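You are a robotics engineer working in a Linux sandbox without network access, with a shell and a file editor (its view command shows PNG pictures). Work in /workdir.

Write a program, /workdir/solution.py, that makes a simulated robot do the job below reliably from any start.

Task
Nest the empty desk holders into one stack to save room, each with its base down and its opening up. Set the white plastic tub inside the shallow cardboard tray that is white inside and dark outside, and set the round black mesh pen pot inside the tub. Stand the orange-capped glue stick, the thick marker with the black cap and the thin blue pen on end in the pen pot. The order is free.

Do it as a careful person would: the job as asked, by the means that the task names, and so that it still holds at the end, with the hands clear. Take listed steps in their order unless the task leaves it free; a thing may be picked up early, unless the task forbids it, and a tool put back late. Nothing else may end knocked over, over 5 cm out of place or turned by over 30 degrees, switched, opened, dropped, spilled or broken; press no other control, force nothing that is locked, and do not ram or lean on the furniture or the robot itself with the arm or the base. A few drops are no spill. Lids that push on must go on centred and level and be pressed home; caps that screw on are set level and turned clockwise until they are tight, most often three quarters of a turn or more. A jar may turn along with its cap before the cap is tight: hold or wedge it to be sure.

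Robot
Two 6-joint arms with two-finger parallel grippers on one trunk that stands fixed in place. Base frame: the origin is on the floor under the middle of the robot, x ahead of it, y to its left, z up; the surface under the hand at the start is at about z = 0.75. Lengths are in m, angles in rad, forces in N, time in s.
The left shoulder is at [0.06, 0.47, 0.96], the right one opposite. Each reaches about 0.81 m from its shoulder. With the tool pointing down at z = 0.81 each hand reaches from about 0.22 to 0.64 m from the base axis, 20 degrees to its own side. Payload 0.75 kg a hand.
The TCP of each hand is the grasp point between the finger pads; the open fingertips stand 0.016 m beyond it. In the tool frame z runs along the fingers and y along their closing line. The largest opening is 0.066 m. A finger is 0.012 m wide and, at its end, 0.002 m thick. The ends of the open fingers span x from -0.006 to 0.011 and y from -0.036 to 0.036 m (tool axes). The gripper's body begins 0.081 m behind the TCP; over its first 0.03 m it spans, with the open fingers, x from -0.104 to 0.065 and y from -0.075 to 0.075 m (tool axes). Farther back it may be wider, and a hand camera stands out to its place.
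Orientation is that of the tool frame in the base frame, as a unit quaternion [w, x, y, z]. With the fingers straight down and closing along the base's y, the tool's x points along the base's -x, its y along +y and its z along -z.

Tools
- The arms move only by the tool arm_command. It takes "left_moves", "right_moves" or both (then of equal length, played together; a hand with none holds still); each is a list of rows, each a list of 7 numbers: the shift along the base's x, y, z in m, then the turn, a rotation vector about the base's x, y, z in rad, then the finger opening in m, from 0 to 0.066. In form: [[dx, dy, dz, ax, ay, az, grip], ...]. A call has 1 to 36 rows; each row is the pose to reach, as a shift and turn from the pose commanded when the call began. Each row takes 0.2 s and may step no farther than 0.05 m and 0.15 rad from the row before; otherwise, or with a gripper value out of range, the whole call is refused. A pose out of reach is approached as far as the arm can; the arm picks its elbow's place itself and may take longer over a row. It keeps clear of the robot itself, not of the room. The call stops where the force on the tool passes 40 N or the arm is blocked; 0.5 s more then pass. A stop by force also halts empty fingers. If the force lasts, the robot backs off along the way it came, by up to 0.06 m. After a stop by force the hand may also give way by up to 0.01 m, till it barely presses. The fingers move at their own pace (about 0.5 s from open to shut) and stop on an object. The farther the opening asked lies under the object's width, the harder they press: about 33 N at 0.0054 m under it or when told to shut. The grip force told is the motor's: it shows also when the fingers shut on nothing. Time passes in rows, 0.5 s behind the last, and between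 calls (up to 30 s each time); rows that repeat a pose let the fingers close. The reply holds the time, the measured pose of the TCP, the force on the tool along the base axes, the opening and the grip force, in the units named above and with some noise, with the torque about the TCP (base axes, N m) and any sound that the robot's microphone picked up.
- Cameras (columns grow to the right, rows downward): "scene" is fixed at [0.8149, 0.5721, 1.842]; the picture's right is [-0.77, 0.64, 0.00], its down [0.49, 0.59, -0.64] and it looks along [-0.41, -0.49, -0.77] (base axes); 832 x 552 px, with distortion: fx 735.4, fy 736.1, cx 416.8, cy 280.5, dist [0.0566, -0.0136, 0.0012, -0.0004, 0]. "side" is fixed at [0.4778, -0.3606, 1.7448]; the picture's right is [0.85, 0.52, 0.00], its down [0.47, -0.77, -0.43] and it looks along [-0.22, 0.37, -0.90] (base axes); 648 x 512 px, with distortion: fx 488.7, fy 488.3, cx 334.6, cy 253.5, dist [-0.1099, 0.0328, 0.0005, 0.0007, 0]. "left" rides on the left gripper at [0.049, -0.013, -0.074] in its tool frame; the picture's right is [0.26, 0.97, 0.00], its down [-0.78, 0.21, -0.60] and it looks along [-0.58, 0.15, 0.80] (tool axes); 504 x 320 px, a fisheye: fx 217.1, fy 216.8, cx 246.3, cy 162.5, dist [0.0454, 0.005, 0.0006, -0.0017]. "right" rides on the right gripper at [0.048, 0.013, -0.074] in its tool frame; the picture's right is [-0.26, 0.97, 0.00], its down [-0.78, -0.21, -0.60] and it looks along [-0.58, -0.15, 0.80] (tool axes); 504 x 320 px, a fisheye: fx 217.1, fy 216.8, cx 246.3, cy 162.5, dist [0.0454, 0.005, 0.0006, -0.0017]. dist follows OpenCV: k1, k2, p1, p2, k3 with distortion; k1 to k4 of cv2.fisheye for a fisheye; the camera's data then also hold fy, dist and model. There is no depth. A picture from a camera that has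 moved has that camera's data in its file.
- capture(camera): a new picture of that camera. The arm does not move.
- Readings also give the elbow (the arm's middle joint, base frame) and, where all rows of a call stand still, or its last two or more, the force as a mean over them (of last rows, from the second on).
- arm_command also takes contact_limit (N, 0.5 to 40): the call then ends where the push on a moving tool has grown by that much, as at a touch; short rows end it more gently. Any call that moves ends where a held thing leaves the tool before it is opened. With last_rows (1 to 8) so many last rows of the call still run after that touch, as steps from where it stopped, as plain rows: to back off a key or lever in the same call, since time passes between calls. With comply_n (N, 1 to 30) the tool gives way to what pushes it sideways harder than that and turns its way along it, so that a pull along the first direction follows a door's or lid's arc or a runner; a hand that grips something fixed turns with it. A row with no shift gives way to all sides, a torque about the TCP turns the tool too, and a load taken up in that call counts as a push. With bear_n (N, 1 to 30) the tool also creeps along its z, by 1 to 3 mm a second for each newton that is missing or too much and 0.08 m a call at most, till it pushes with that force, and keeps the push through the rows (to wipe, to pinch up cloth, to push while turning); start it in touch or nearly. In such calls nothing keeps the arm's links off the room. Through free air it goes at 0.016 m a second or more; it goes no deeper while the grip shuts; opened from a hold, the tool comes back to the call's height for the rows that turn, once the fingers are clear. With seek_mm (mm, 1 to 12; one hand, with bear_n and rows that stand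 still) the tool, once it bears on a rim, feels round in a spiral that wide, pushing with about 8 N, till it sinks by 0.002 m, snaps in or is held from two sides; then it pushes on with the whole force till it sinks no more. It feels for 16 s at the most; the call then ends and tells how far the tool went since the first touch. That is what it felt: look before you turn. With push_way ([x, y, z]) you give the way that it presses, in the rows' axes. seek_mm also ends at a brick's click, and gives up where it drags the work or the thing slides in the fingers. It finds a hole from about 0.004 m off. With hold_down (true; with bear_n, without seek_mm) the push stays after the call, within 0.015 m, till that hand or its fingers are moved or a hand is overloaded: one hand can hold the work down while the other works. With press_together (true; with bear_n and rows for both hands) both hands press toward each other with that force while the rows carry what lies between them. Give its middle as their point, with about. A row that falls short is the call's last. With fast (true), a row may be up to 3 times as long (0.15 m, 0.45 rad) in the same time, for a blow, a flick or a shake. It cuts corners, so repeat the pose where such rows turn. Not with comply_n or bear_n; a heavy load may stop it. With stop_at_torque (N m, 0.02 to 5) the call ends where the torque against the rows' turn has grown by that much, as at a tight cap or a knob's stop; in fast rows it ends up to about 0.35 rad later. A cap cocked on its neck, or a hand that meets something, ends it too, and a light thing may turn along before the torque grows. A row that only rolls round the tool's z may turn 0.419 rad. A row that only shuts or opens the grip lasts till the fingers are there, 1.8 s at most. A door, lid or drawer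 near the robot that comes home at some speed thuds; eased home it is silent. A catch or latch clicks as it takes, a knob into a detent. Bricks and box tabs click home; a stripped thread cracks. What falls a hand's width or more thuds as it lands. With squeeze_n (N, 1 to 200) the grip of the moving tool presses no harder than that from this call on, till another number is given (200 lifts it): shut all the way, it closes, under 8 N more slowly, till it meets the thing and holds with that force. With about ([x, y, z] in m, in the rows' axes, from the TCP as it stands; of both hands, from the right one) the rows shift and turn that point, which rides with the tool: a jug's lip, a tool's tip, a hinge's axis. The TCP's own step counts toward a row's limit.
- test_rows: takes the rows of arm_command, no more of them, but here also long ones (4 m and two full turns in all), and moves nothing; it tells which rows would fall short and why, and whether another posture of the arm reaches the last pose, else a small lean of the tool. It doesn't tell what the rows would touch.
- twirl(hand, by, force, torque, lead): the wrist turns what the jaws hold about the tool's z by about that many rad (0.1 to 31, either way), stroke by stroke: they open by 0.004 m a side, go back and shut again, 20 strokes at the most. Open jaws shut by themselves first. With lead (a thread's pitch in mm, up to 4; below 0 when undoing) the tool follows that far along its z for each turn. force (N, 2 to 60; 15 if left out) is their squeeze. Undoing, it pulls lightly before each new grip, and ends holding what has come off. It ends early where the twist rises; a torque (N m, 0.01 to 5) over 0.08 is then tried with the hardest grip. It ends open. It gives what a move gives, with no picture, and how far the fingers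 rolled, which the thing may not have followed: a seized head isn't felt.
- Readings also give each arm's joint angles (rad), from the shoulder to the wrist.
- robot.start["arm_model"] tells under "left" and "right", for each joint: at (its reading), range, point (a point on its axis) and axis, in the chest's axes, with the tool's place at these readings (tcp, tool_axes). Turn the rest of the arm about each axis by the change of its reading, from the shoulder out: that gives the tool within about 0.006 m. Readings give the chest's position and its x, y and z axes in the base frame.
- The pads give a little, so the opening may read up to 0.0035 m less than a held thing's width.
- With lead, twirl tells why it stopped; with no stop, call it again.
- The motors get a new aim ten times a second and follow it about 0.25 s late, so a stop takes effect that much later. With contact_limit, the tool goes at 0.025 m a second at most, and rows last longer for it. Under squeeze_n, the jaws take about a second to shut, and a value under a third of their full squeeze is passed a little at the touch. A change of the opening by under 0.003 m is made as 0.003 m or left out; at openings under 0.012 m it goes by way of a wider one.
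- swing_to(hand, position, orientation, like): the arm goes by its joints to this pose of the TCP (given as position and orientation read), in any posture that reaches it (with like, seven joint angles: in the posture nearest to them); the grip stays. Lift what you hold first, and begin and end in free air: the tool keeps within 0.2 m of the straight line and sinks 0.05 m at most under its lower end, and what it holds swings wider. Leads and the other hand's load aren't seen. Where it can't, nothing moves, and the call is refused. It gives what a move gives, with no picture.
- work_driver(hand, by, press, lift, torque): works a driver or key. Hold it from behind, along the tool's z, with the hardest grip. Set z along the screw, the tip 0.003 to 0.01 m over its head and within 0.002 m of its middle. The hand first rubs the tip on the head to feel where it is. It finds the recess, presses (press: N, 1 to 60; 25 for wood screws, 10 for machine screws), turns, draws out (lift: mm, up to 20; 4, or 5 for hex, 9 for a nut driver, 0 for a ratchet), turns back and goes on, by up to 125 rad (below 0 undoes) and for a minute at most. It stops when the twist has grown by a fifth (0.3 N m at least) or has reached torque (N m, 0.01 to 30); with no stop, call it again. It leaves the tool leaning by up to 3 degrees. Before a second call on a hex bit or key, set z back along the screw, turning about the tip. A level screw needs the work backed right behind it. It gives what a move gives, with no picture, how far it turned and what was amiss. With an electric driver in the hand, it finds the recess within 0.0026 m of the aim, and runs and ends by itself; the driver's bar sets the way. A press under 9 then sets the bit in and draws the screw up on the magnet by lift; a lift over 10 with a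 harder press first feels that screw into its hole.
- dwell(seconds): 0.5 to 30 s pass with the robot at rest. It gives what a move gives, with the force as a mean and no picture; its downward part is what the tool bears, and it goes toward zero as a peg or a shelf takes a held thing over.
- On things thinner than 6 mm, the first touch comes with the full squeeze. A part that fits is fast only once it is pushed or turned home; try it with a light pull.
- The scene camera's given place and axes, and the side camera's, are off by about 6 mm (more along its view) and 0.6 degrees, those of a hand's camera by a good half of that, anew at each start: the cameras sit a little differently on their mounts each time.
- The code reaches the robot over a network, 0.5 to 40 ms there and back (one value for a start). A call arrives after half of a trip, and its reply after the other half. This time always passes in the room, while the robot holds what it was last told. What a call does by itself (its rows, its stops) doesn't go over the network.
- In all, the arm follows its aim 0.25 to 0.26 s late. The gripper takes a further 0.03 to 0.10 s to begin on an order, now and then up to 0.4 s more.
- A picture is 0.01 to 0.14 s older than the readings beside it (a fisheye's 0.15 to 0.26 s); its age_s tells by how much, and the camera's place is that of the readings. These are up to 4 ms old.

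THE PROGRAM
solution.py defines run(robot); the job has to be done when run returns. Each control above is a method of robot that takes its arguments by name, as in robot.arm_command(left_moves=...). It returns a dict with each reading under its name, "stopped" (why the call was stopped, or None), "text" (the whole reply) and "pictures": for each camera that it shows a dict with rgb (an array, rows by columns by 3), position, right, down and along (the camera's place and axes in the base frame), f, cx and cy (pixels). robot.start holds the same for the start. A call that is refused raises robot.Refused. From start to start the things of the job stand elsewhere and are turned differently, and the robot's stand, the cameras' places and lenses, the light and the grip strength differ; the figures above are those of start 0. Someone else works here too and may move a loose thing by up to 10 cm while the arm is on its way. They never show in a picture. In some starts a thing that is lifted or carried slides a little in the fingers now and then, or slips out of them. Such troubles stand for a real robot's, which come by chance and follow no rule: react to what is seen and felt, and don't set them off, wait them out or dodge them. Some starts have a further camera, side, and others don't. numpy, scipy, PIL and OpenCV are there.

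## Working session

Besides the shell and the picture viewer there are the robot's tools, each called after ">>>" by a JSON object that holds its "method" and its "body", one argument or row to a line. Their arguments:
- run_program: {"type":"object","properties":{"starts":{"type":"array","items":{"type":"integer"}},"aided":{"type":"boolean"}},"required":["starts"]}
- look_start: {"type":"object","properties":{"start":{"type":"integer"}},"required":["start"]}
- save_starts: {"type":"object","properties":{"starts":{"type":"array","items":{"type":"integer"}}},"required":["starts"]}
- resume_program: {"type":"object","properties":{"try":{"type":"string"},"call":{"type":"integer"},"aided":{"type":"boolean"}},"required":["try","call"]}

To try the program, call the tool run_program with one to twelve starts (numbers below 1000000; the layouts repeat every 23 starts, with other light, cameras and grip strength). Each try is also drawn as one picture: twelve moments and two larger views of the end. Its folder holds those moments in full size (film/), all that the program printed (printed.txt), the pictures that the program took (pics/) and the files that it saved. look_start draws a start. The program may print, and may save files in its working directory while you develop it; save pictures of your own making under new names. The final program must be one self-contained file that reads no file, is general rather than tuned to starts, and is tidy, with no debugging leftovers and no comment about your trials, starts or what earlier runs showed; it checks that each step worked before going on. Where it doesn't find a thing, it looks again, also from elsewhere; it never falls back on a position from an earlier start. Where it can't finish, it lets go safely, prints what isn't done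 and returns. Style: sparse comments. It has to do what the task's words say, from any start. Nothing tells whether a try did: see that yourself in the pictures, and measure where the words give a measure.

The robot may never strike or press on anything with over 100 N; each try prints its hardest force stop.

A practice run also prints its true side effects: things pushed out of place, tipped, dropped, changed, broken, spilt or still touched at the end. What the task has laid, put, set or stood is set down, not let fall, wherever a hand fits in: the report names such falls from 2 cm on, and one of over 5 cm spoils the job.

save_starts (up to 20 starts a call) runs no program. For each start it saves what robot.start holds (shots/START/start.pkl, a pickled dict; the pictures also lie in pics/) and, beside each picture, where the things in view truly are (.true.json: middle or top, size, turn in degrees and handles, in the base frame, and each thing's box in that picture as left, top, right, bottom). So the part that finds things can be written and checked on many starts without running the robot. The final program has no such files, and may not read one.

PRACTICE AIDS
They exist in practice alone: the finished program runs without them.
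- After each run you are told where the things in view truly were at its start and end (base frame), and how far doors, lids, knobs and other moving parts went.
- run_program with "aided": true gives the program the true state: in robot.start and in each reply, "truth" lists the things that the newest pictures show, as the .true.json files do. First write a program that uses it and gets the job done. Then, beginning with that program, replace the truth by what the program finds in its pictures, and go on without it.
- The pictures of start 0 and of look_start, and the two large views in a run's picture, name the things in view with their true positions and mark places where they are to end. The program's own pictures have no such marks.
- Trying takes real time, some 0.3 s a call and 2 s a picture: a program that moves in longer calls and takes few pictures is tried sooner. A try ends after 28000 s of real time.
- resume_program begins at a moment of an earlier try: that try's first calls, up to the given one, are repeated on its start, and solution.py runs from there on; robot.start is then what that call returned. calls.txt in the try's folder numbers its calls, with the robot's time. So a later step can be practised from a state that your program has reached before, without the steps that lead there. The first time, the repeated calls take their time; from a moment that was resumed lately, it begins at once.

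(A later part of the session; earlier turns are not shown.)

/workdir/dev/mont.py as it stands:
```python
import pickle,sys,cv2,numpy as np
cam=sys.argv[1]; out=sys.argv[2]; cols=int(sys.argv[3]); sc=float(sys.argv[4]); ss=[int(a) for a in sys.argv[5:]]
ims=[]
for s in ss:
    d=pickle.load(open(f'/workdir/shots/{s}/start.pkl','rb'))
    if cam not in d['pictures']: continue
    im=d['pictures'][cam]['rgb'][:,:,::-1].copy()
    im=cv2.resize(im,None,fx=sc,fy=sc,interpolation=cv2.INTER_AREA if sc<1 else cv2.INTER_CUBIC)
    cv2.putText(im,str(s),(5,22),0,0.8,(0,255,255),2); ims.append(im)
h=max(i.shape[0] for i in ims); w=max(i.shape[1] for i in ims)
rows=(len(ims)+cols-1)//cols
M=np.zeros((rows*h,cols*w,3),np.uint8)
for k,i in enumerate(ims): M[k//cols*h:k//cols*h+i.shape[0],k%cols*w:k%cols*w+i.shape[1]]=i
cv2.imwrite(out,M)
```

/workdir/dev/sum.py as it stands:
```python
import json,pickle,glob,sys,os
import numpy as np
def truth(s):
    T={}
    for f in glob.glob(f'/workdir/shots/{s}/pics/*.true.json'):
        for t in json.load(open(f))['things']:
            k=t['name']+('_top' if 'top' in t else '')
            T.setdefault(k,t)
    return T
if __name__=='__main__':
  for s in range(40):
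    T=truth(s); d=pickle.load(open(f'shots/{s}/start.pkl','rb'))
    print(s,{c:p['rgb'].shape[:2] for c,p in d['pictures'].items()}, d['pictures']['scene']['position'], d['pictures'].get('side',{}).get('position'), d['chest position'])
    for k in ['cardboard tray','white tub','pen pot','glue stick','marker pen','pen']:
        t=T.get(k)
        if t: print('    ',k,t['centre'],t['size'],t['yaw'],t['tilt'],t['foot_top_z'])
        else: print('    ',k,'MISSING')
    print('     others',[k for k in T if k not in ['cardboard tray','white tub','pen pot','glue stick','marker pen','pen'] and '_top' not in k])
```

View /workdir/view/a.png

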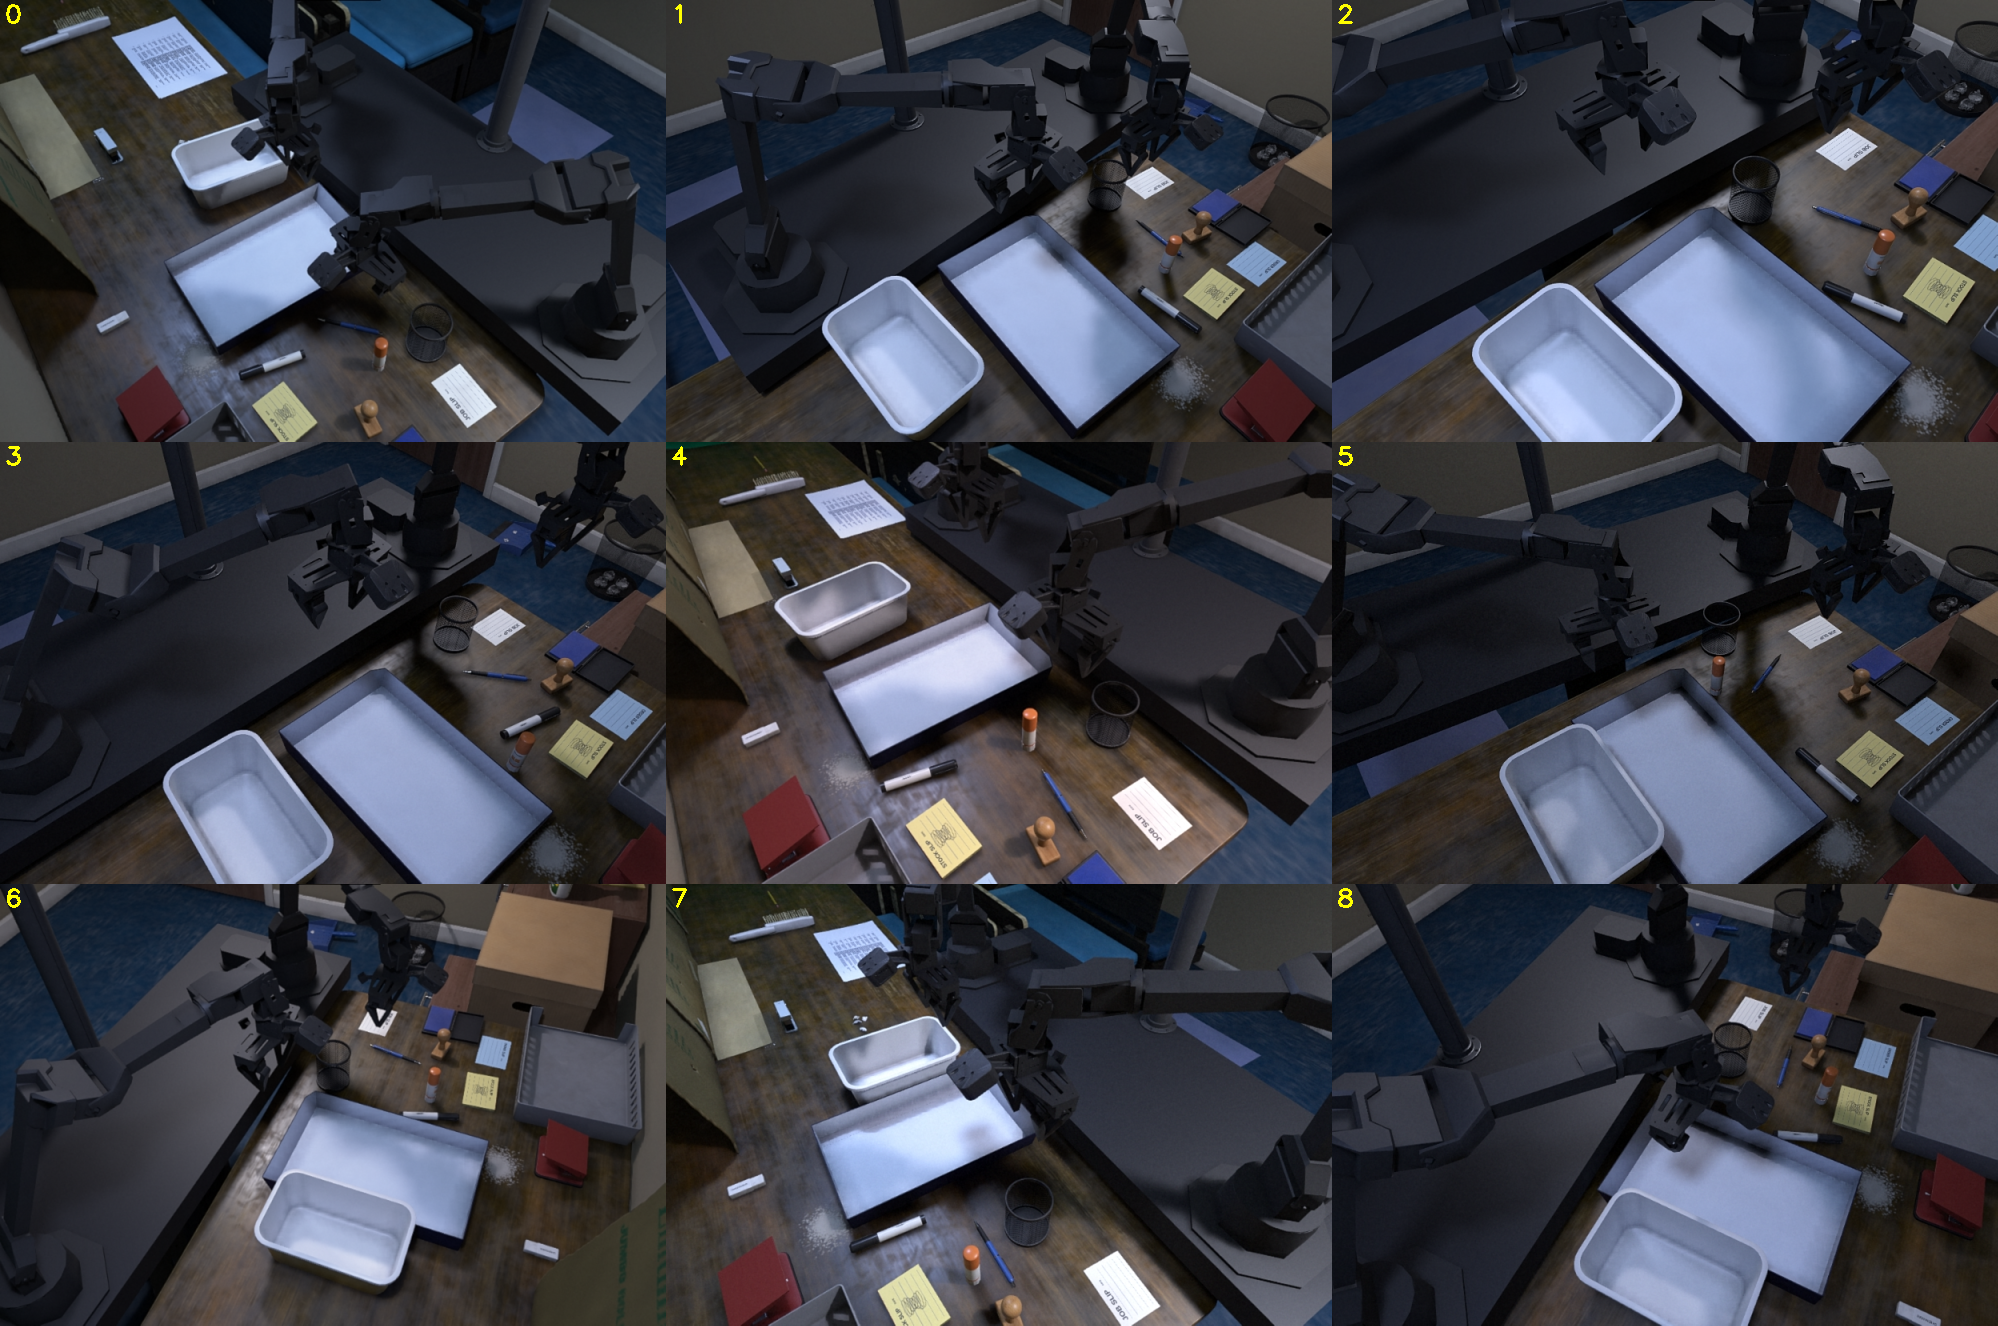

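View /workdir/view/b.png

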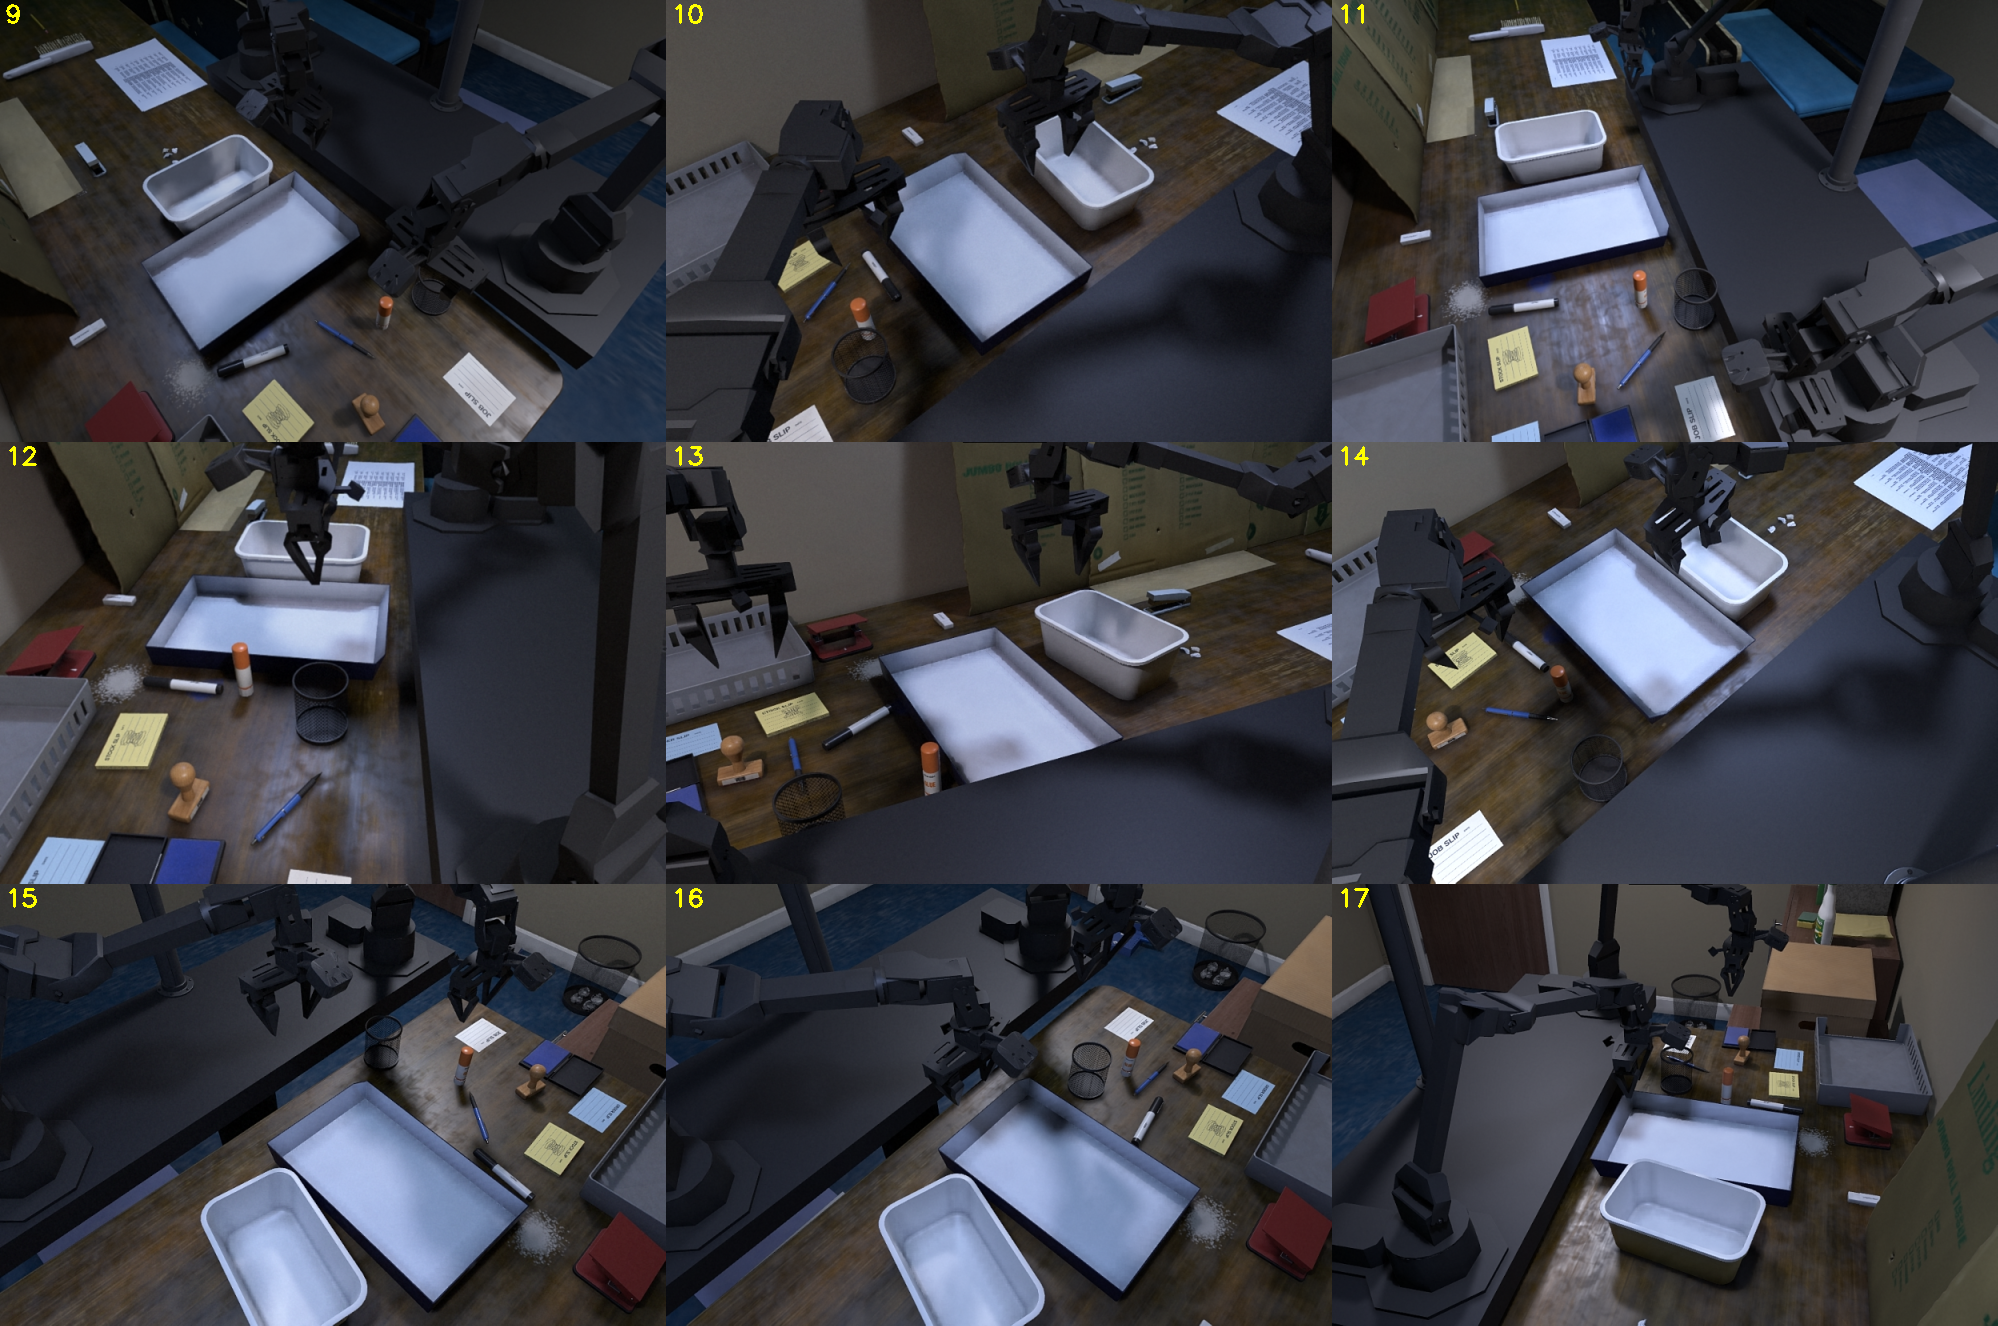

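```bash
cd /workdir; python3 dev/mont.py side view/a.png 4 0.75 0 1 2 3 4 5 6 7 8 11 16 20;python3 dev/mont.py left view/b.png 4 1 0 1 2 3 4 5 6 7 8 11 16 20; python3 - <<'E'
import sys; sys.path.insert(0,'dev')
from sum import truth
import json
for s in [0,1,2,3,11,12,17,18,20]:
    T=truth(s)
    print(s,[(k,t.get('centre'),t.get('size')) for k,t in T.items() if k in('rubber stamp','slip pad','ink pad','letter tray','paper scrap','punch lever','loose job slip')], T.get('cardboard tray_top'))
E
```

```text
0 [('rubber stamp', [0.489, 0.304, 0.789], [0.062, 0.032, 0.078]), ('slip pad', [0.601, 0.194, 0.754], [0.105, 0.074, 0.008]), ('loose job slip', [0.31, 0.382, 0.751], None), ('ink pad', [0.468, 0.415, 0.757], [0.11, 0.072, 0.014]), ('punch lever', [0.784, 0.038, 0.805], None)] {'name': 'cardboard tray', 'top': [0.422, -0.092, 0.751], 'size': [0.236, 0.38], 'yaw': -95.0}
1 [('rubber stamp', [0.499, 0.265, 0.789], [0.062, 0.032, 0.078]), ('loose job slip', [0.323, 0.344, 0.751], None), ('slip pad', [0.607, 0.152, 0.754], [0.105, 0.074, 0.008]), ('ink pad', [0.483, 0.377, 0.757], [0.11, 0.072, 0.014])] {'name': 'cardboard tray', 'top': [0.417, -0.127, 0.751], 'size': [0.236, 0.38], 'yaw': -97.0}
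2 [('rubber stamp', [0.459, 0.455, 0.789], [0.062, 0.032, 0.078]), ('slip pad', [0.589, 0.369, 0.754], [0.105, 0.074, 0.008]), ('loose job slip', [0.266, 0.506, 0.751], None), ('ink pad', [0.416, 0.56, 0.757], [0.11, 0.072, 0.014])] {'name': 'cardboard tray', 'top': [0.47, 0.053, 0.751], 'size': [0.236, 0.38], 'yaw': -83.0}
3 [('rubber stamp', [0.497, 0.399, 0.789], [0.062, 0.032, 0.078]), ('loose job slip', [0.313, 0.451, 0.751], None), ('ink pad', [0.468, 0.508, 0.757], [0.11, 0.072, 0.014]), ('slip pad', [0.617, 0.298, 0.754], [0.105, 0.074, 0.008])] {'name': 'cardboard tray', 'top': [0.459, -0.001, 0.751], 'size': [0.236, 0.38], 'yaw': -90.0}
11 [('loose job slip', [0.257, 0.395, 0.751], None), ('paper scrap', [0.4, -0.542, 0.752], [0.015, 0.021, 0.005]), ('ink pad', [0.411, 0.412, 0.757], [0.11, 0.072, 0.014]), ('rubber stamp', [0.445, 0.304, 0.789], [0.062, 0.032, 0.078])] {'name': 'cardboard tray', 'top': [0.423, -0.097, 0.751], 'size': [0.236, 0.38], 'yaw': -88.0}
12 [('rubber stamp', [0.488, 0.304, 0.789], [0.062, 0.032, 0.078]), ('slip pad', [0.604, 0.199, 0.754], [0.105, 0.074, 0.008]), ('ink pad', [0.463, 0.414, 0.757], [0.11, 0.072, 0.014]), ('loose job slip', [0.309, 0.444, 0.751], None), ('paper scrap', [0.402, -0.456, 0.752], [0.016, 0.024, 0.005])] {'name': 'cardboard tray', 'top': [0.436, -0.094, 0.751], 'size': [0.236, 0.38], 'yaw': -92.0}
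17 [('rubber stamp', [0.468, 0.377, 0.789], [0.062, 0.032, 0.078]), ('slip pad', [0.586, 0.274, 0.754], [0.105, 0.074, 0.008]), ('ink pad', [0.441, 0.487, 0.757], [0.11, 0.072, 0.014]), ('loose job slip', [0.284, 0.433, 0.751], None), ('letter tray', [0.788, 0.385, 0.782], [0.255, 0.345, 0.065])] {'name': 'cardboard tray', 'top': [0.424, -0.022, 0.751], 'size': [0.236, 0.38], 'yaw': -91.0}
18 [('rubber stamp', [0.546, 0.321, 0.789], [0.062, 0.032, 0.078]), ('loose job slip', [0.367, 0.419, 0.751], None), ('slip pad', [0.659, 0.213, 0.754], [0.105, 0.074, 0.008]), ('ink pad', [0.523, 0.432, 0.757], [0.11, 0.072, 0.014]), ('paper scrap', [0.436, -0.483, 0.752], [0.016, 0.024, 0.005])] {'name': 'cardboard tray', 'top': [0.538, -0.072, 0.751], 'size': [0.236, 0.38], 'yaw': 87.0}
20 [('rubber stamp', [0.525, 0.392, 0.789], [0.062, 0.032, 0.078]), ('ink pad', [0.493, 0.5, 0.757], [0.11, 0.072, 0.014]), ('loose job slip', [0.339, 0.472, 0.751], None), ('slip pad', [0.647, 0.294, 0.754], [0.105, 0.074, 0.008]), ('letter tray', [0.845, 0.412, 0.782], [0.255, 0.345, 0.065])] {'name': 'cardboard tray', 'top': [0.497, -0.009, 0.751], 'size': [0.236, 0.38], 'yaw': -89.0}
```

View /workdir/view/a.png

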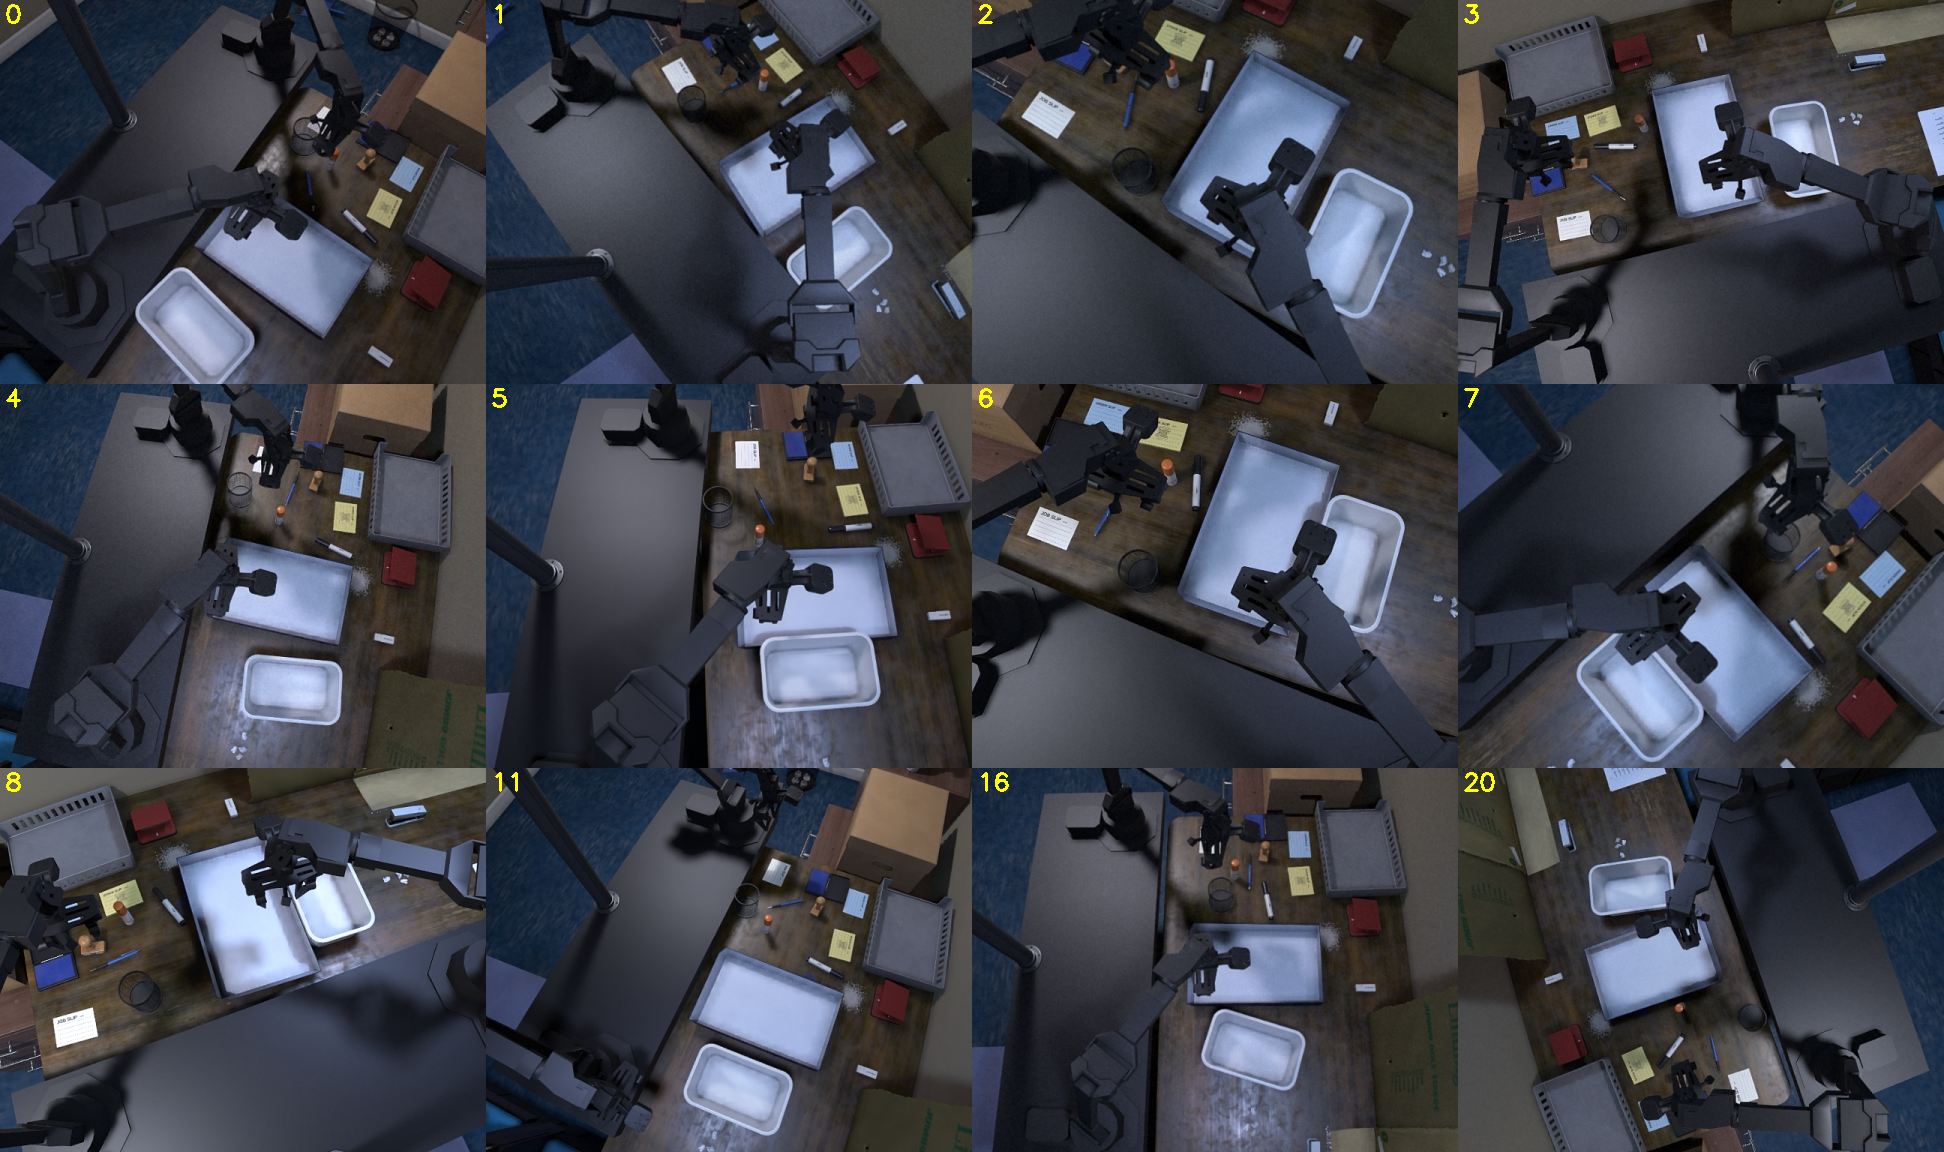

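View /workdir/view/b.png

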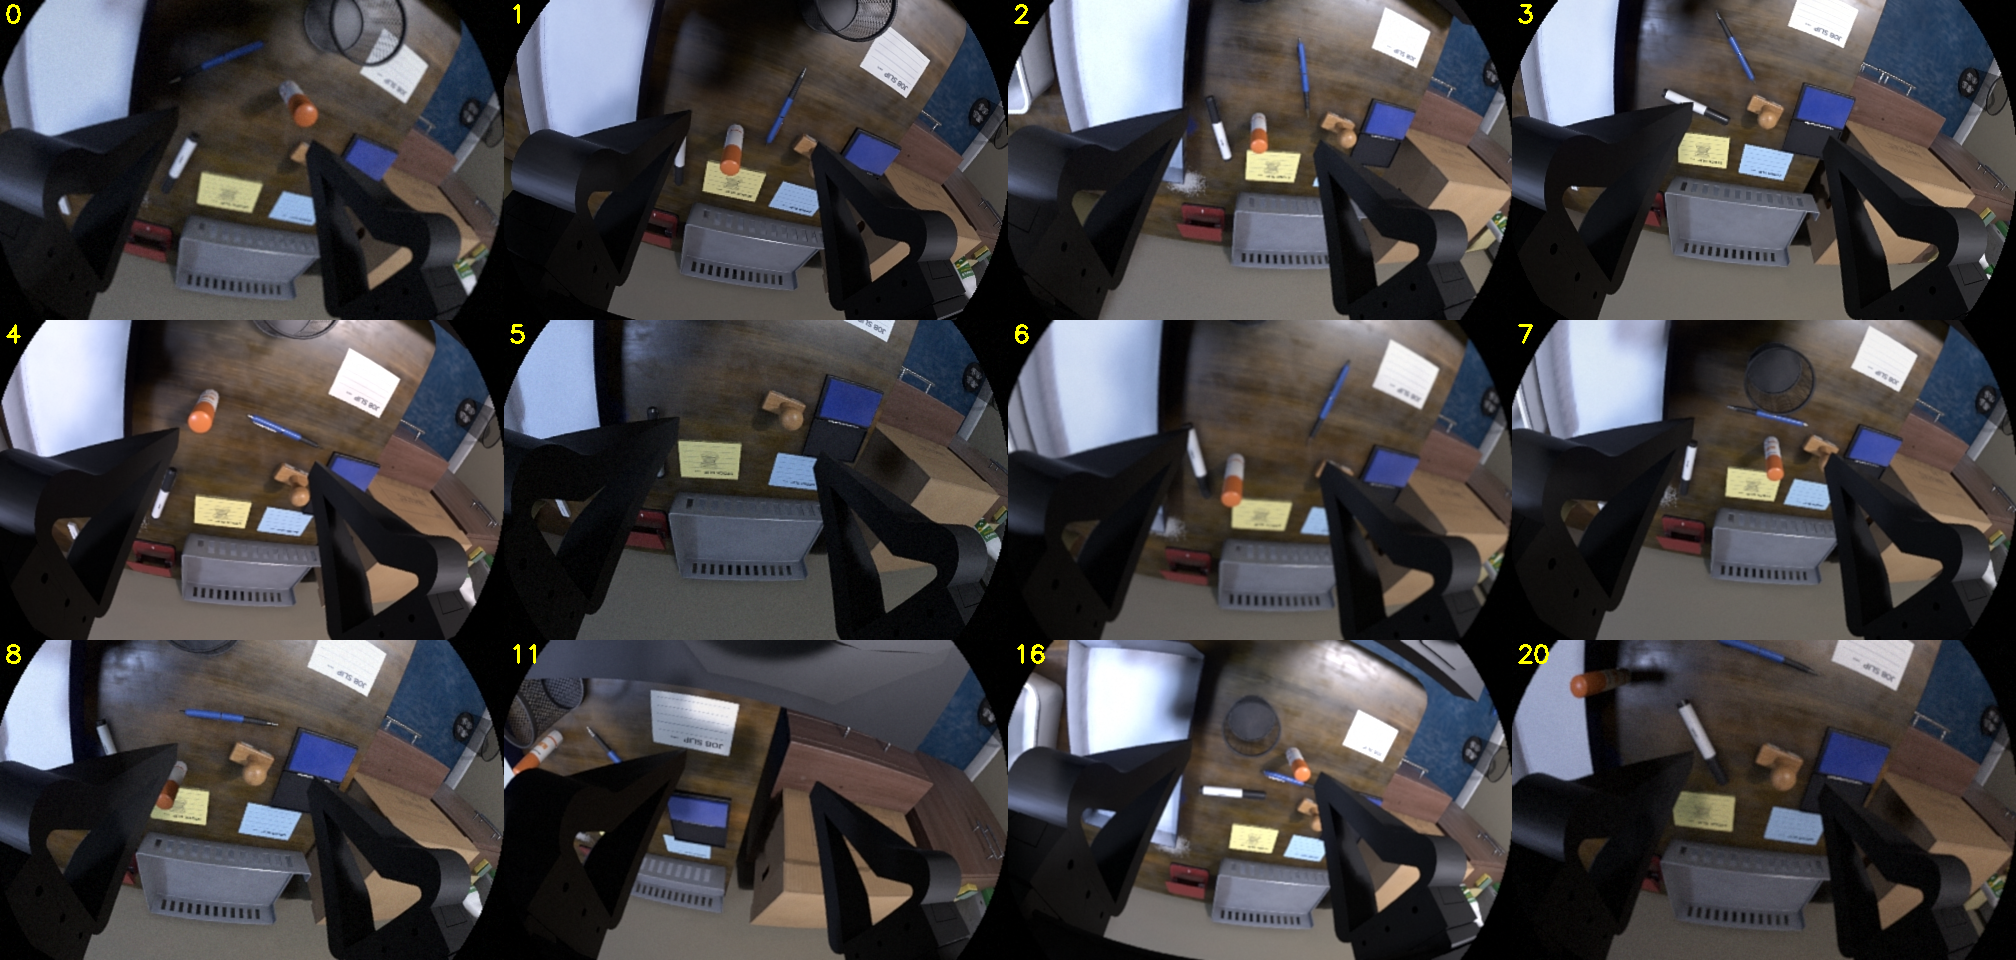

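```bash
cd /workdir; cat > dev/common.py <<'E'
import json,pickle,glob,sys,os
import numpy as np, cv2
from scipy.spatial.transform import Rotation as Rot
from scipy.optimize import least_squares
np.set_printoptions(precision=4,suppress=True,linewidth=200)
def camR(c):
    M=np.array([c['right'],c['down'],c['along']],float).T
    u,_,v=np.linalg.svd(M); return u@v
def proj(c,P,R=None,p=None):
    R=camR(c) if R is None else R; p=np.array(c['position']) if p is None else p
    X=(np.asarray(P)-p)@R; d=c['dist']
    if c['model']=='fisheye':
        r=np.hypot(X[...,0],X[...,1])+1e-12; t=np.arctan2(r,X[...,2])
        s=t*(1+d[0]*t**2+d[1]*t**4+d[2]*t**6+d[3]*t**8)/r
        x,y=X[...,0]*s,X[...,1]*s
    else:
        a,b=X[...,0]/X[...,2],X[...,1]/X[...,2]; r2=a*a+b*b; k=1+d[0]*r2+d[1]*r2**2+d[4]*r2**3
        x=a*k+2*d[2]*a*b+d[3]*(r2+2*a*a); y=b*k+d[2]*(r2+2*b*b)+2*d[3]*a*b
    return np.stack([c['f']*x+c['cx'],c['fy']*y+c['cy']],-1)
def corners(t):
    if 'corners' in t: return np.array(t['corners'])
    s=np.array(t['size'])/2; R=Rot.from_euler('z',t['yaw'],degrees=True).as_matrix()
    g=np.array([[i,j,k] for i in(-1,1) for j in(-1,1) for k in(-1,1)])
    return (g*s)@R.T+t['centre']
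def boxed(things): return [t for t in things if 'box' in t and (('size' in t and t.get('tilt',0)==0) or 'corners' in t)]
def fit_boxes(c,things,verbose=False):
    ts=boxed(things); R0=camR(c); p0=np.array(c['position'])
    def res(x):
        R=Rot.from_rotvec(x[:3]).as_matrix()@R0; o=[]
        for t in ts:
            uv=proj(c,corners(t),R,p0+x[3:6]); o.append(np.r_[uv.min(0),uv.max(0)]-t['box'])
        return np.concatenate(o)
    r=least_squares(res,np.zeros(6),loss='soft_l1',f_scale=1)
    if verbose:
        for t,a,b in zip(ts,res(np.zeros(6)).reshape(-1,4),r.fun.reshape(-1,4)): print(t['name'],t['box'],a.round(1),b.round(1))
    return r.x,np.median(abs(r.fun)),len(ts)
def load(s): return pickle.load(open(f'/workdir/shots/{s}/start.pkl','rb'))
def things(s,cam): return json.load(open(f'/workdir/shots/{s}/pics/000_{cam}.true.json'))['things']
E
python3 - <<'E'
import sys; sys.path.insert(0,'dev')
from common import *
d=load(2)
for cam in ['scene','left']:
    x,m,n=fit_boxes(d['pictures'][cam],things(2,cam),True); print(cam,np.degrees(x[:3]),x[3:],m)
for s in range(16):
    d=load(s)
    for cam in ['scene','left','right']:
        try:
            x,m,n=fit_boxes(d['pictures'][cam],things(s,cam)); print(s,cam,np.degrees(x[:3]).round(1),(x[3:]*1000).round(1),round(m,2),n,end=' | ')
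        except Exception as e: pass
    print()
E
```

```text
white tub [174, 353, 438, 563] [ -4.3 -12.   21.4  85.7] [-0.3 -7.4 12.3 79. ]
pen pot [495, 194, 560, 282] [ 3.  -1.5  8.2 -1.7] [1.  4.9 2.1 2.9]
glue stick [663, 287, 704, 345] [ 2.2 -7.5  9.7 -0.3] [-4.4 -3.2 -0.1  2.6]
marker pen [612, 351, 720, 406] [ 4.1 -7.5  8.2 -1.9] [-2.5 -4.4 -1.  -0.1]
pen [600, 257, 689, 290] [ 3.6 -5.6 15.9  4.8] [-0.6 -1.   9.8  8.2]
rubber stamp [698, 234, 746, 287] [  2.7 -16.2  21.4  -0.5] [ -2.7 -11.7  13.8   3. ]
cardboard tray [326, 258, 727, 564] [ 4.2 -9.6 10.3 59.7] [ 3.7 -3.9 -1.8 55.5]
slip pad [711, 321, 805, 407] [ 6.6 -3.4  4.5 -4.5] [-1.5 -0.4 -3.9 -2.8]
loose job slip [604, 160, 683, 213] [ 5.  -2.1  3.3 -2.4] [2.4 2.8 0.2 2.2]
ink pad [702, 193, 782, 256] [ 4.  -6.2  7.1 -2.4] [-0.5 -2.1  2.5  1.2]
loose order slip [777, 268, 845, 339] [ 5.2 -4.1 25.  -4.2] [-1.5 -1.  18.6 -1.7]
scene [-1.0748  0.8016  0.6964] [0.0273 0.0167 0.0262] 2.545014265583717
white tub [-13, -54, 91, 120] [-35.2  16.3 -37.3  -1.2] [ -9.9  11.8 -24.3 -14.8]
pen pot [198, -71, 286, 7] [-14.2 -16.5   4.2   5.9] [-3.  -5.6  4.5  9.7]
glue stick [243, 113, 260, 154] [-4.4 -2.6  0.2  1. ] [-3.4 -2.9  0.7 -3.8]
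marker pen [196, 95, 225, 162] [-4.1 -1.2 -0.9  1.9] [ 1.8 -2.4  1.7  0. ]
pen [288, 37, 302, 117] [-5.4 -2.4 -0.5  0.9] [-2.4  1.2  0.9  1.8]
rubber stamp [311, 111, 348, 149] [-2.7 -3.9 12.8  4.8] [-1.3 -1.9 12.2  5.2]
cardboard tray [-11, -89, 206, 185] [ 43.7  24.3 -14.3   2.1] [67.5 32.7 -2.7 -1.7]
slip pad [238, 149, 292, 182] [-1.5 -0.6 -1.1 -0.9] [ 0.1 -1.1  0.3  1.2]
loose job slip [354, 2, 431, 73] [  6.5   1.1 -13.  -10. ] [  6.5   7.4 -14.1  -5.2]
ink pad [350, 97, 410, 142] [-0.4 -2.9 -1.5 -3.9] [ 0.7  0.5 -0.9  0.7]
left [-3.5761  2.82    0.9397] [0.0157 0.014  0.0228] 2.567776380474527
0 scene [ 1.6 -1.  -0.2] [-14.9  -2.4  43.8] 2.72 10 | 0 left [ 0.4 -0.4 -0.2] [-10.    0.6  -1. ] 2.11 10 | 0 right [ 3.3 -0.1 -3.1] [-14.   32.2   8.7] 6.55 8 | 
1 scene [-0.8  1.8  0.9] [41.7  0.7 20.6] 1.94 11 | 1 left [-2.  -2.6 -2. ] [-16.5  -0.7   2. ] 2.5 11 | 1 right [0.8 0.4 1.2] [ 5.7 -8.2  5.3] 5.46 8 | 
2 scene [-1.1  0.8  0.7] [27.3 16.7 26.2] 2.55 11 | 2 left [-3.6  2.8  0.9] [15.7 14.  22.8] 2.57 10 | 2 right [ 0.6 -3.9  1.1] [-35.3  21.8   1.5] 3.91 9 | 
3 scene [-0.3  2.1  0.5] [48.5 -2.9  9.2] 1.88 11 | 3 left [ 0.4 -0.9  0.2] [-12.5   5.8  -5.6] 1.9 10 | 3 right [-0.6  0.6 -1.7] [-16.6   0.9   3.7] 3.95 7 | 
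4 scene [ 0.6 -1.8 -0.4] [-12.9  -3.9  34.8] 3.31 11 | 4 left [ 2.1 -2.  -1.1] [-2.5 -4.7 -7.8] 2.23 11 | 4 right [-0.1 -2.8 -1.9] [-25.9   1.9 -10.2] 3.18 7 | 
5 scene [-1.5  1.2  1. ] [33.2 16.6 14.9] 2.2 11 | 5 left [-4.   4.5  1.7] [41.3 47.1 17. ] 5.47 11 | 5 right [-2.1 -4.6 -2.5] [-22.1  10.2   0. ] 7.13 8 | 
6 scene [-1.6  1.3  0.3] [37.6  6.6 55.9] 1.38 11 | 6 left [-0.8  1.5 -0.6] [ 5.9  2.  10. ] 2.16 11 | 6 right [-0.3 -6.1 -6.3] [-45.9  29.   -0.8] 6.47 9 | 
7 scene [ 3.4  1.7 -0.5] [ 24.3 -24.6  67. ] 4.84 10 | 7 left [-1.3 -0.9 -1.2] [13.6  7.9 15.4] 2.55 11 | 7 right [-2.5 -3.7  0.6] [-17.7  14.   -7.8] 4.66 7 | 
8 scene [-2.8  1.8 -0.6] [23.1 20.2 56.6] 1.76 11 | 8 left [-0.9  0.9 -2.1] [ 1.9 20.3  7.8] 1.86 10 | 8 right [ 0.8  5.5 -3.9] [32.  15.2 14.6] 5.68 6 | 
9 scene [ 0.4 -1.9  1.3] [-17.4  -2.5  21.1] 3.1 10 | 9 left [-3.5  0.9 -0.5] [ 0.1 16.2  9.6] 2.82 10 | 9 right [-0.6 -1.1  0.2] [-22.7   3.6   4. ] 6.81 8 | 
10 scene [ 3.5 -0.6  2.5] [-46.8 -49.7  69.3] 2.2 8 | 10 left [-2.4  2.7 -1.6] [ 5.5 11.5 21.5] 1.82 11 | 10 right [ 1.5 -5.  -5. ] [-56.9  14.4 -18.7] 4.07 9 | 
11 scene [1.5 1.8 0.2] [20.3 -8.4 23.3] 2.08 8 | 11 left [-5.2 -6.  -1.5] [-19.9  12.  -21.9] 4.33 5 | 11 right [ 7.1 14.2 -2.6] [ 11.7 -65.9  93.6] 0.0 1 | 
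12 scene [ 1.8 -0.6 -1. ] [-3.5 -1.8 34.9] 3.4 10 | 12 left [-0.9  6.8  2.9] [43.4 -6.1 21.5] 2.9 10 | 12 right [-3.6 -4.7 -6.4] [-28.    4.6 -14.4] 4.63 9 | 
13 scene [ 0.8 -1.3  0.4] [-43.6  -7.1   9. ] 5.59 10 | 13 left [-1.4  3.   0.8] [ 5.7 12.6  7.3] 4.09 11 | 13 right [-3.9 -3.7  0.6] [ -6.3  14.4 -10.7] 5.94 7 | 
14 scene [-0.7  1.5 -1.2] [16.6 20.8 30.3] 3.22 10 | 14 left [ 0.9  0.4 -0. ] [ 3.4  3.4 11.9] 1.31 11 | 14 right [-1.8 -4.2  4.1] [ 0.1  4.8 -0.9] 4.86 7 | 
15 scene [-2.6  1.   1.4] [39.7 18.9 31.3] 1.98 11 | 15 left [ 0.4 -1.5  0.2] [ 2.2  6.  10.7] 2.94 11 | 15 right [-2.  -7.3 -3.9] [-42.4   6.3 -24. ] 5.0 8 | 
```

```bash
cd /workdir; mkdir -p dev/exp; cat > dev/exp/base.py <<'E'
import pickle, time
import numpy as np, cv2
from scipy.spatial.transform import Rotation as Rot
np.set_printoptions(precision=4,suppress=True,linewidth=200)
def rx(a): c,s=np.cos(a),np.sin(a); return np.array([[1,0,0],[0,c,-s],[0,s,c]])
def ry(a): c,s=np.cos(a),np.sin(a); return np.array([[c,0,s],[0,1,0],[-s,0,c]])
def rz(a): c,s=np.cos(a),np.sin(a); return np.array([[c,-s,0],[s,c,0],[0,0,1]])
def wrap(a): return (a+np.pi)%(2*np.pi)-np.pi
def tool(az,tilt=0,roll=0): return rz(az)@ry(np.pi-tilt)@rz(roll)
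D=np.radians
LO=np.array([-3.054,-1.815,0.035,-3.054,-1.832,-3.054]); HI=np.array([3.054,1.2217,3.106,3.054,2.199,3.054])
L1,L2,L3,B=np.hypot(.3,.06),.3,.1997,np.arctan2(.06,.3)
class Arm:
    def __init__(s,robot,name,log):
        s.r=robot; s.n=name; s.sg=-1 if name=='left' else 1; s.sh=np.array([.06,-.47*s.sg,.96]); s.log=log; s.grip=.066
    def q(s):
        j=s.log.last[s.n+'_joint angles']; return np.array([s.sg*j[0],j[1],j[3],s.sg*j[4],j[5],s.sg*j[6]])
    def pose(s):
        l=s.log.last; w,x,y,z=l[s.n+'_orientation']
        return np.array(l[s.n+'_position']),Rot.from_quat([x,y,z,w]).as_matrix()
    def fk(s,q):
        A=rz(q[0]); F=A@ry(q[1]+q[2]); R=F@rz(q[3])@ry(q[4])@rz(q[5])
        return s.sh+L1*(A@ry(q[1]+B))[:,2]+L2*F[:,2]+L3*R[:,2],R
    def ik(s,p,R):
        w=np.asarray(p)-L3*R[:,2]-s.sh; d=np.linalg.norm(w)
        if d>L1+L2-.003: return []
        a=np.arctan2(w[1],w[0]); e=np.pi-np.arccos((L1**2+L2**2-d*d)/(2*L1*L2))
        u=np.arctan2(np.hypot(w[0],w[1]),w[2])-np.arctan2(L2*np.sin(e),L1+L2*np.cos(e))
        M=(rz(a)@ry(u+e)).T@R; b=np.arccos(np.clip(M[2,2],-1,1)); r=np.arctan2(M[1,2],M[0,2]); t=np.arctan2(M[2,1],-M[2,0])
        out=[np.array([a,u-B,e+B,r,b,t]),np.array([a,u-B,e+B,wrap(r+np.pi),-b,wrap(t+np.pi)])]
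        return [q for q in out if (q>LO+.02).all() and (q<HI-.02).all()]
    def rows(s,poses,grip=None,hold=0,**kw):
        if grip is not None: s.grip=grip
        p0,R0=s.pose(); rows=[[*(p-p0),*Rot.from_matrix(R@R0.T).as_rotvec(),s.grip] for p,R in poses]
        rows+=rows[-1:]*hold
        return s.log.call('arm_command',**{s.n+'_moves':np.array(rows).tolist()},**kw)
    def line(s,p,R=None,step=.03,grip=None,hold=1,**kw):
        p0,R0=s.pose(); R=R0 if R is None else R; v=Rot.from_matrix(R@R0.T).as_rotvec(); p=np.asarray(p,float)
        n=int(max(np.linalg.norm(p-p0)/step,np.linalg.norm(v)/.12))+1
        r=s.rows([(p0+(p-p0)*k/n,Rot.from_rotvec(v*k/n).as_matrix()@R0) for k in range(1,n+1)],grip,hold,**kw)
        p1,R1=s.pose(); print(s.n,'line',p,'err',(p1-p)*1000,np.degrees(Rot.from_matrix(R1@R.T).as_rotvec()),'q',s.q(),'F',r[s.n+'_ft_force'],r['stopped'],'w',r[s.n+'_grip_width'],r[s.n+'_gripper_force'])
        return r
    def joint(s,p,R,grip=None):
        qs=s.ik(p,R)
        if not qs: print('NO IK',p); return False
        q1=qs[0]
        for _ in range(3):
            q0=s.q(); n=1
            while True:
                P=[s.fk(q0+(q1-q0)*k/n) for k in range(n+1)]
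                if all(np.linalg.norm(a[0]-b[0])<.04 and Rot.from_matrix(a[1]@b[1].T).magnitude()<.13 for a,b in zip(P,P[1:])): break
                n+=1
            k=min(n,20)
            r=s.rows(P[1:k+1],grip,1)
            if k==n: break
        p1,R1=s.pose(); print(s.n,'joint',np.array(p),'err',(p1-p)*1000,np.degrees(Rot.from_matrix(R1@R.T).as_rotvec()),'q',s.q(),'F',r[s.n+'_ft_force'],r['stopped'])
        return True
    def setgrip(s,g,**kw):
        s.grip=g; r=s.log.call('arm_command',**{s.n+'_moves':[[0,0,0,0,0,0,g]]*3},**kw); print(s.n,'grip',g,r[s.n+'_grip_width'],r[s.n+'_gripper_force'],r[s.n+'_ft_force']); return r
class Log:
    def __init__(s,robot): s.r=robot; s.last=dict(robot.start); s.all=[('start',{},robot.start)]; s.truth={}; s.upd(robot.start)
    def upd(s,r):
        for t in r.get('truth',[]) or []:
            s.truth[t['name']+('_top' if 'top' in t else '')]=t
    def call(s,name,**kw):
        r=getattr(s.r,name)(**kw); s.last.update(r); s.all.append((name,kw,dict(s.last,pictures=r.get('pictures',{}),truth=r.get('truth')))); s.upd(r); return r
    def cap(s,*cams):
        for c in cams: r=s.call('capture',camera=c)
        return r
    def save(s): pickle.dump(s.all,open('log.pkl','wb'))
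E
cat > dev/exp/e1.py <<'E'
def run(robot):
    g=Log(robot); L=Arm(robot,'left',g); R=Arm(robot,'right',g)
    try:
        print(type(robot.start['truth']),str(robot.start['truth'])[:300])
        print(L.fk(L.q()),L.pose(),R.fk(R.q()),R.pose())
        R.joint([.3,-.6,1.05],tool(0))
        print(g.last['text'],list(g.all[-1][2]['pictures']))
        for p,az,t,ro in [([.3,.3,1.1],0,0,0),([.35,.1,1.1],-20,10,0),([.35,.15,1.0],-50,0,0),([.42,.3,1.0],0,0,0),([.42,.3,1.0],0,0,90),([.42,.3,1.0],0,0,-90),([.42,.3,1.0],0,-25,0),([.42,.3,1.0],-20,25,0),([.25,.24,.93],0,0,0),([.4,.3,.9],0,0,0),([.42,.1,1.0],-50,20,0),([.42,.1,1.0],-50,20,150),([.45,.1,1.0],-70,50,150)]:
            if L.joint(p,tool(D(az),D(t),D(ro))): r=g.cap('left')
        print(r.keys(),r['text'])
        g.cap('scene','side')
        L.joint([.4,.1,1.05],tool(0,0,0))
        R.joint([.33,-.13,1.08],tool(D(90),D(70),0)); g.cap('right','scene','side')
        L.joint([.4,.1,1.05],tool(D(-90),0,0)); g.cap('right','scene','side')
        L.setgrip(0.01); g.cap('right','left')
        R.joint([.3,-.3,1.1],tool(0)); L.joint([.3,.5,1.05],tool(0)); g.cap('right','scene','side')
        R.joint([.35,-.25,.95],tool(0)); g.cap('right')
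    finally: g.save()
E
cat dev/exp/base.py dev/exp/e1.py > solution.py
```

```text
(no output)
```

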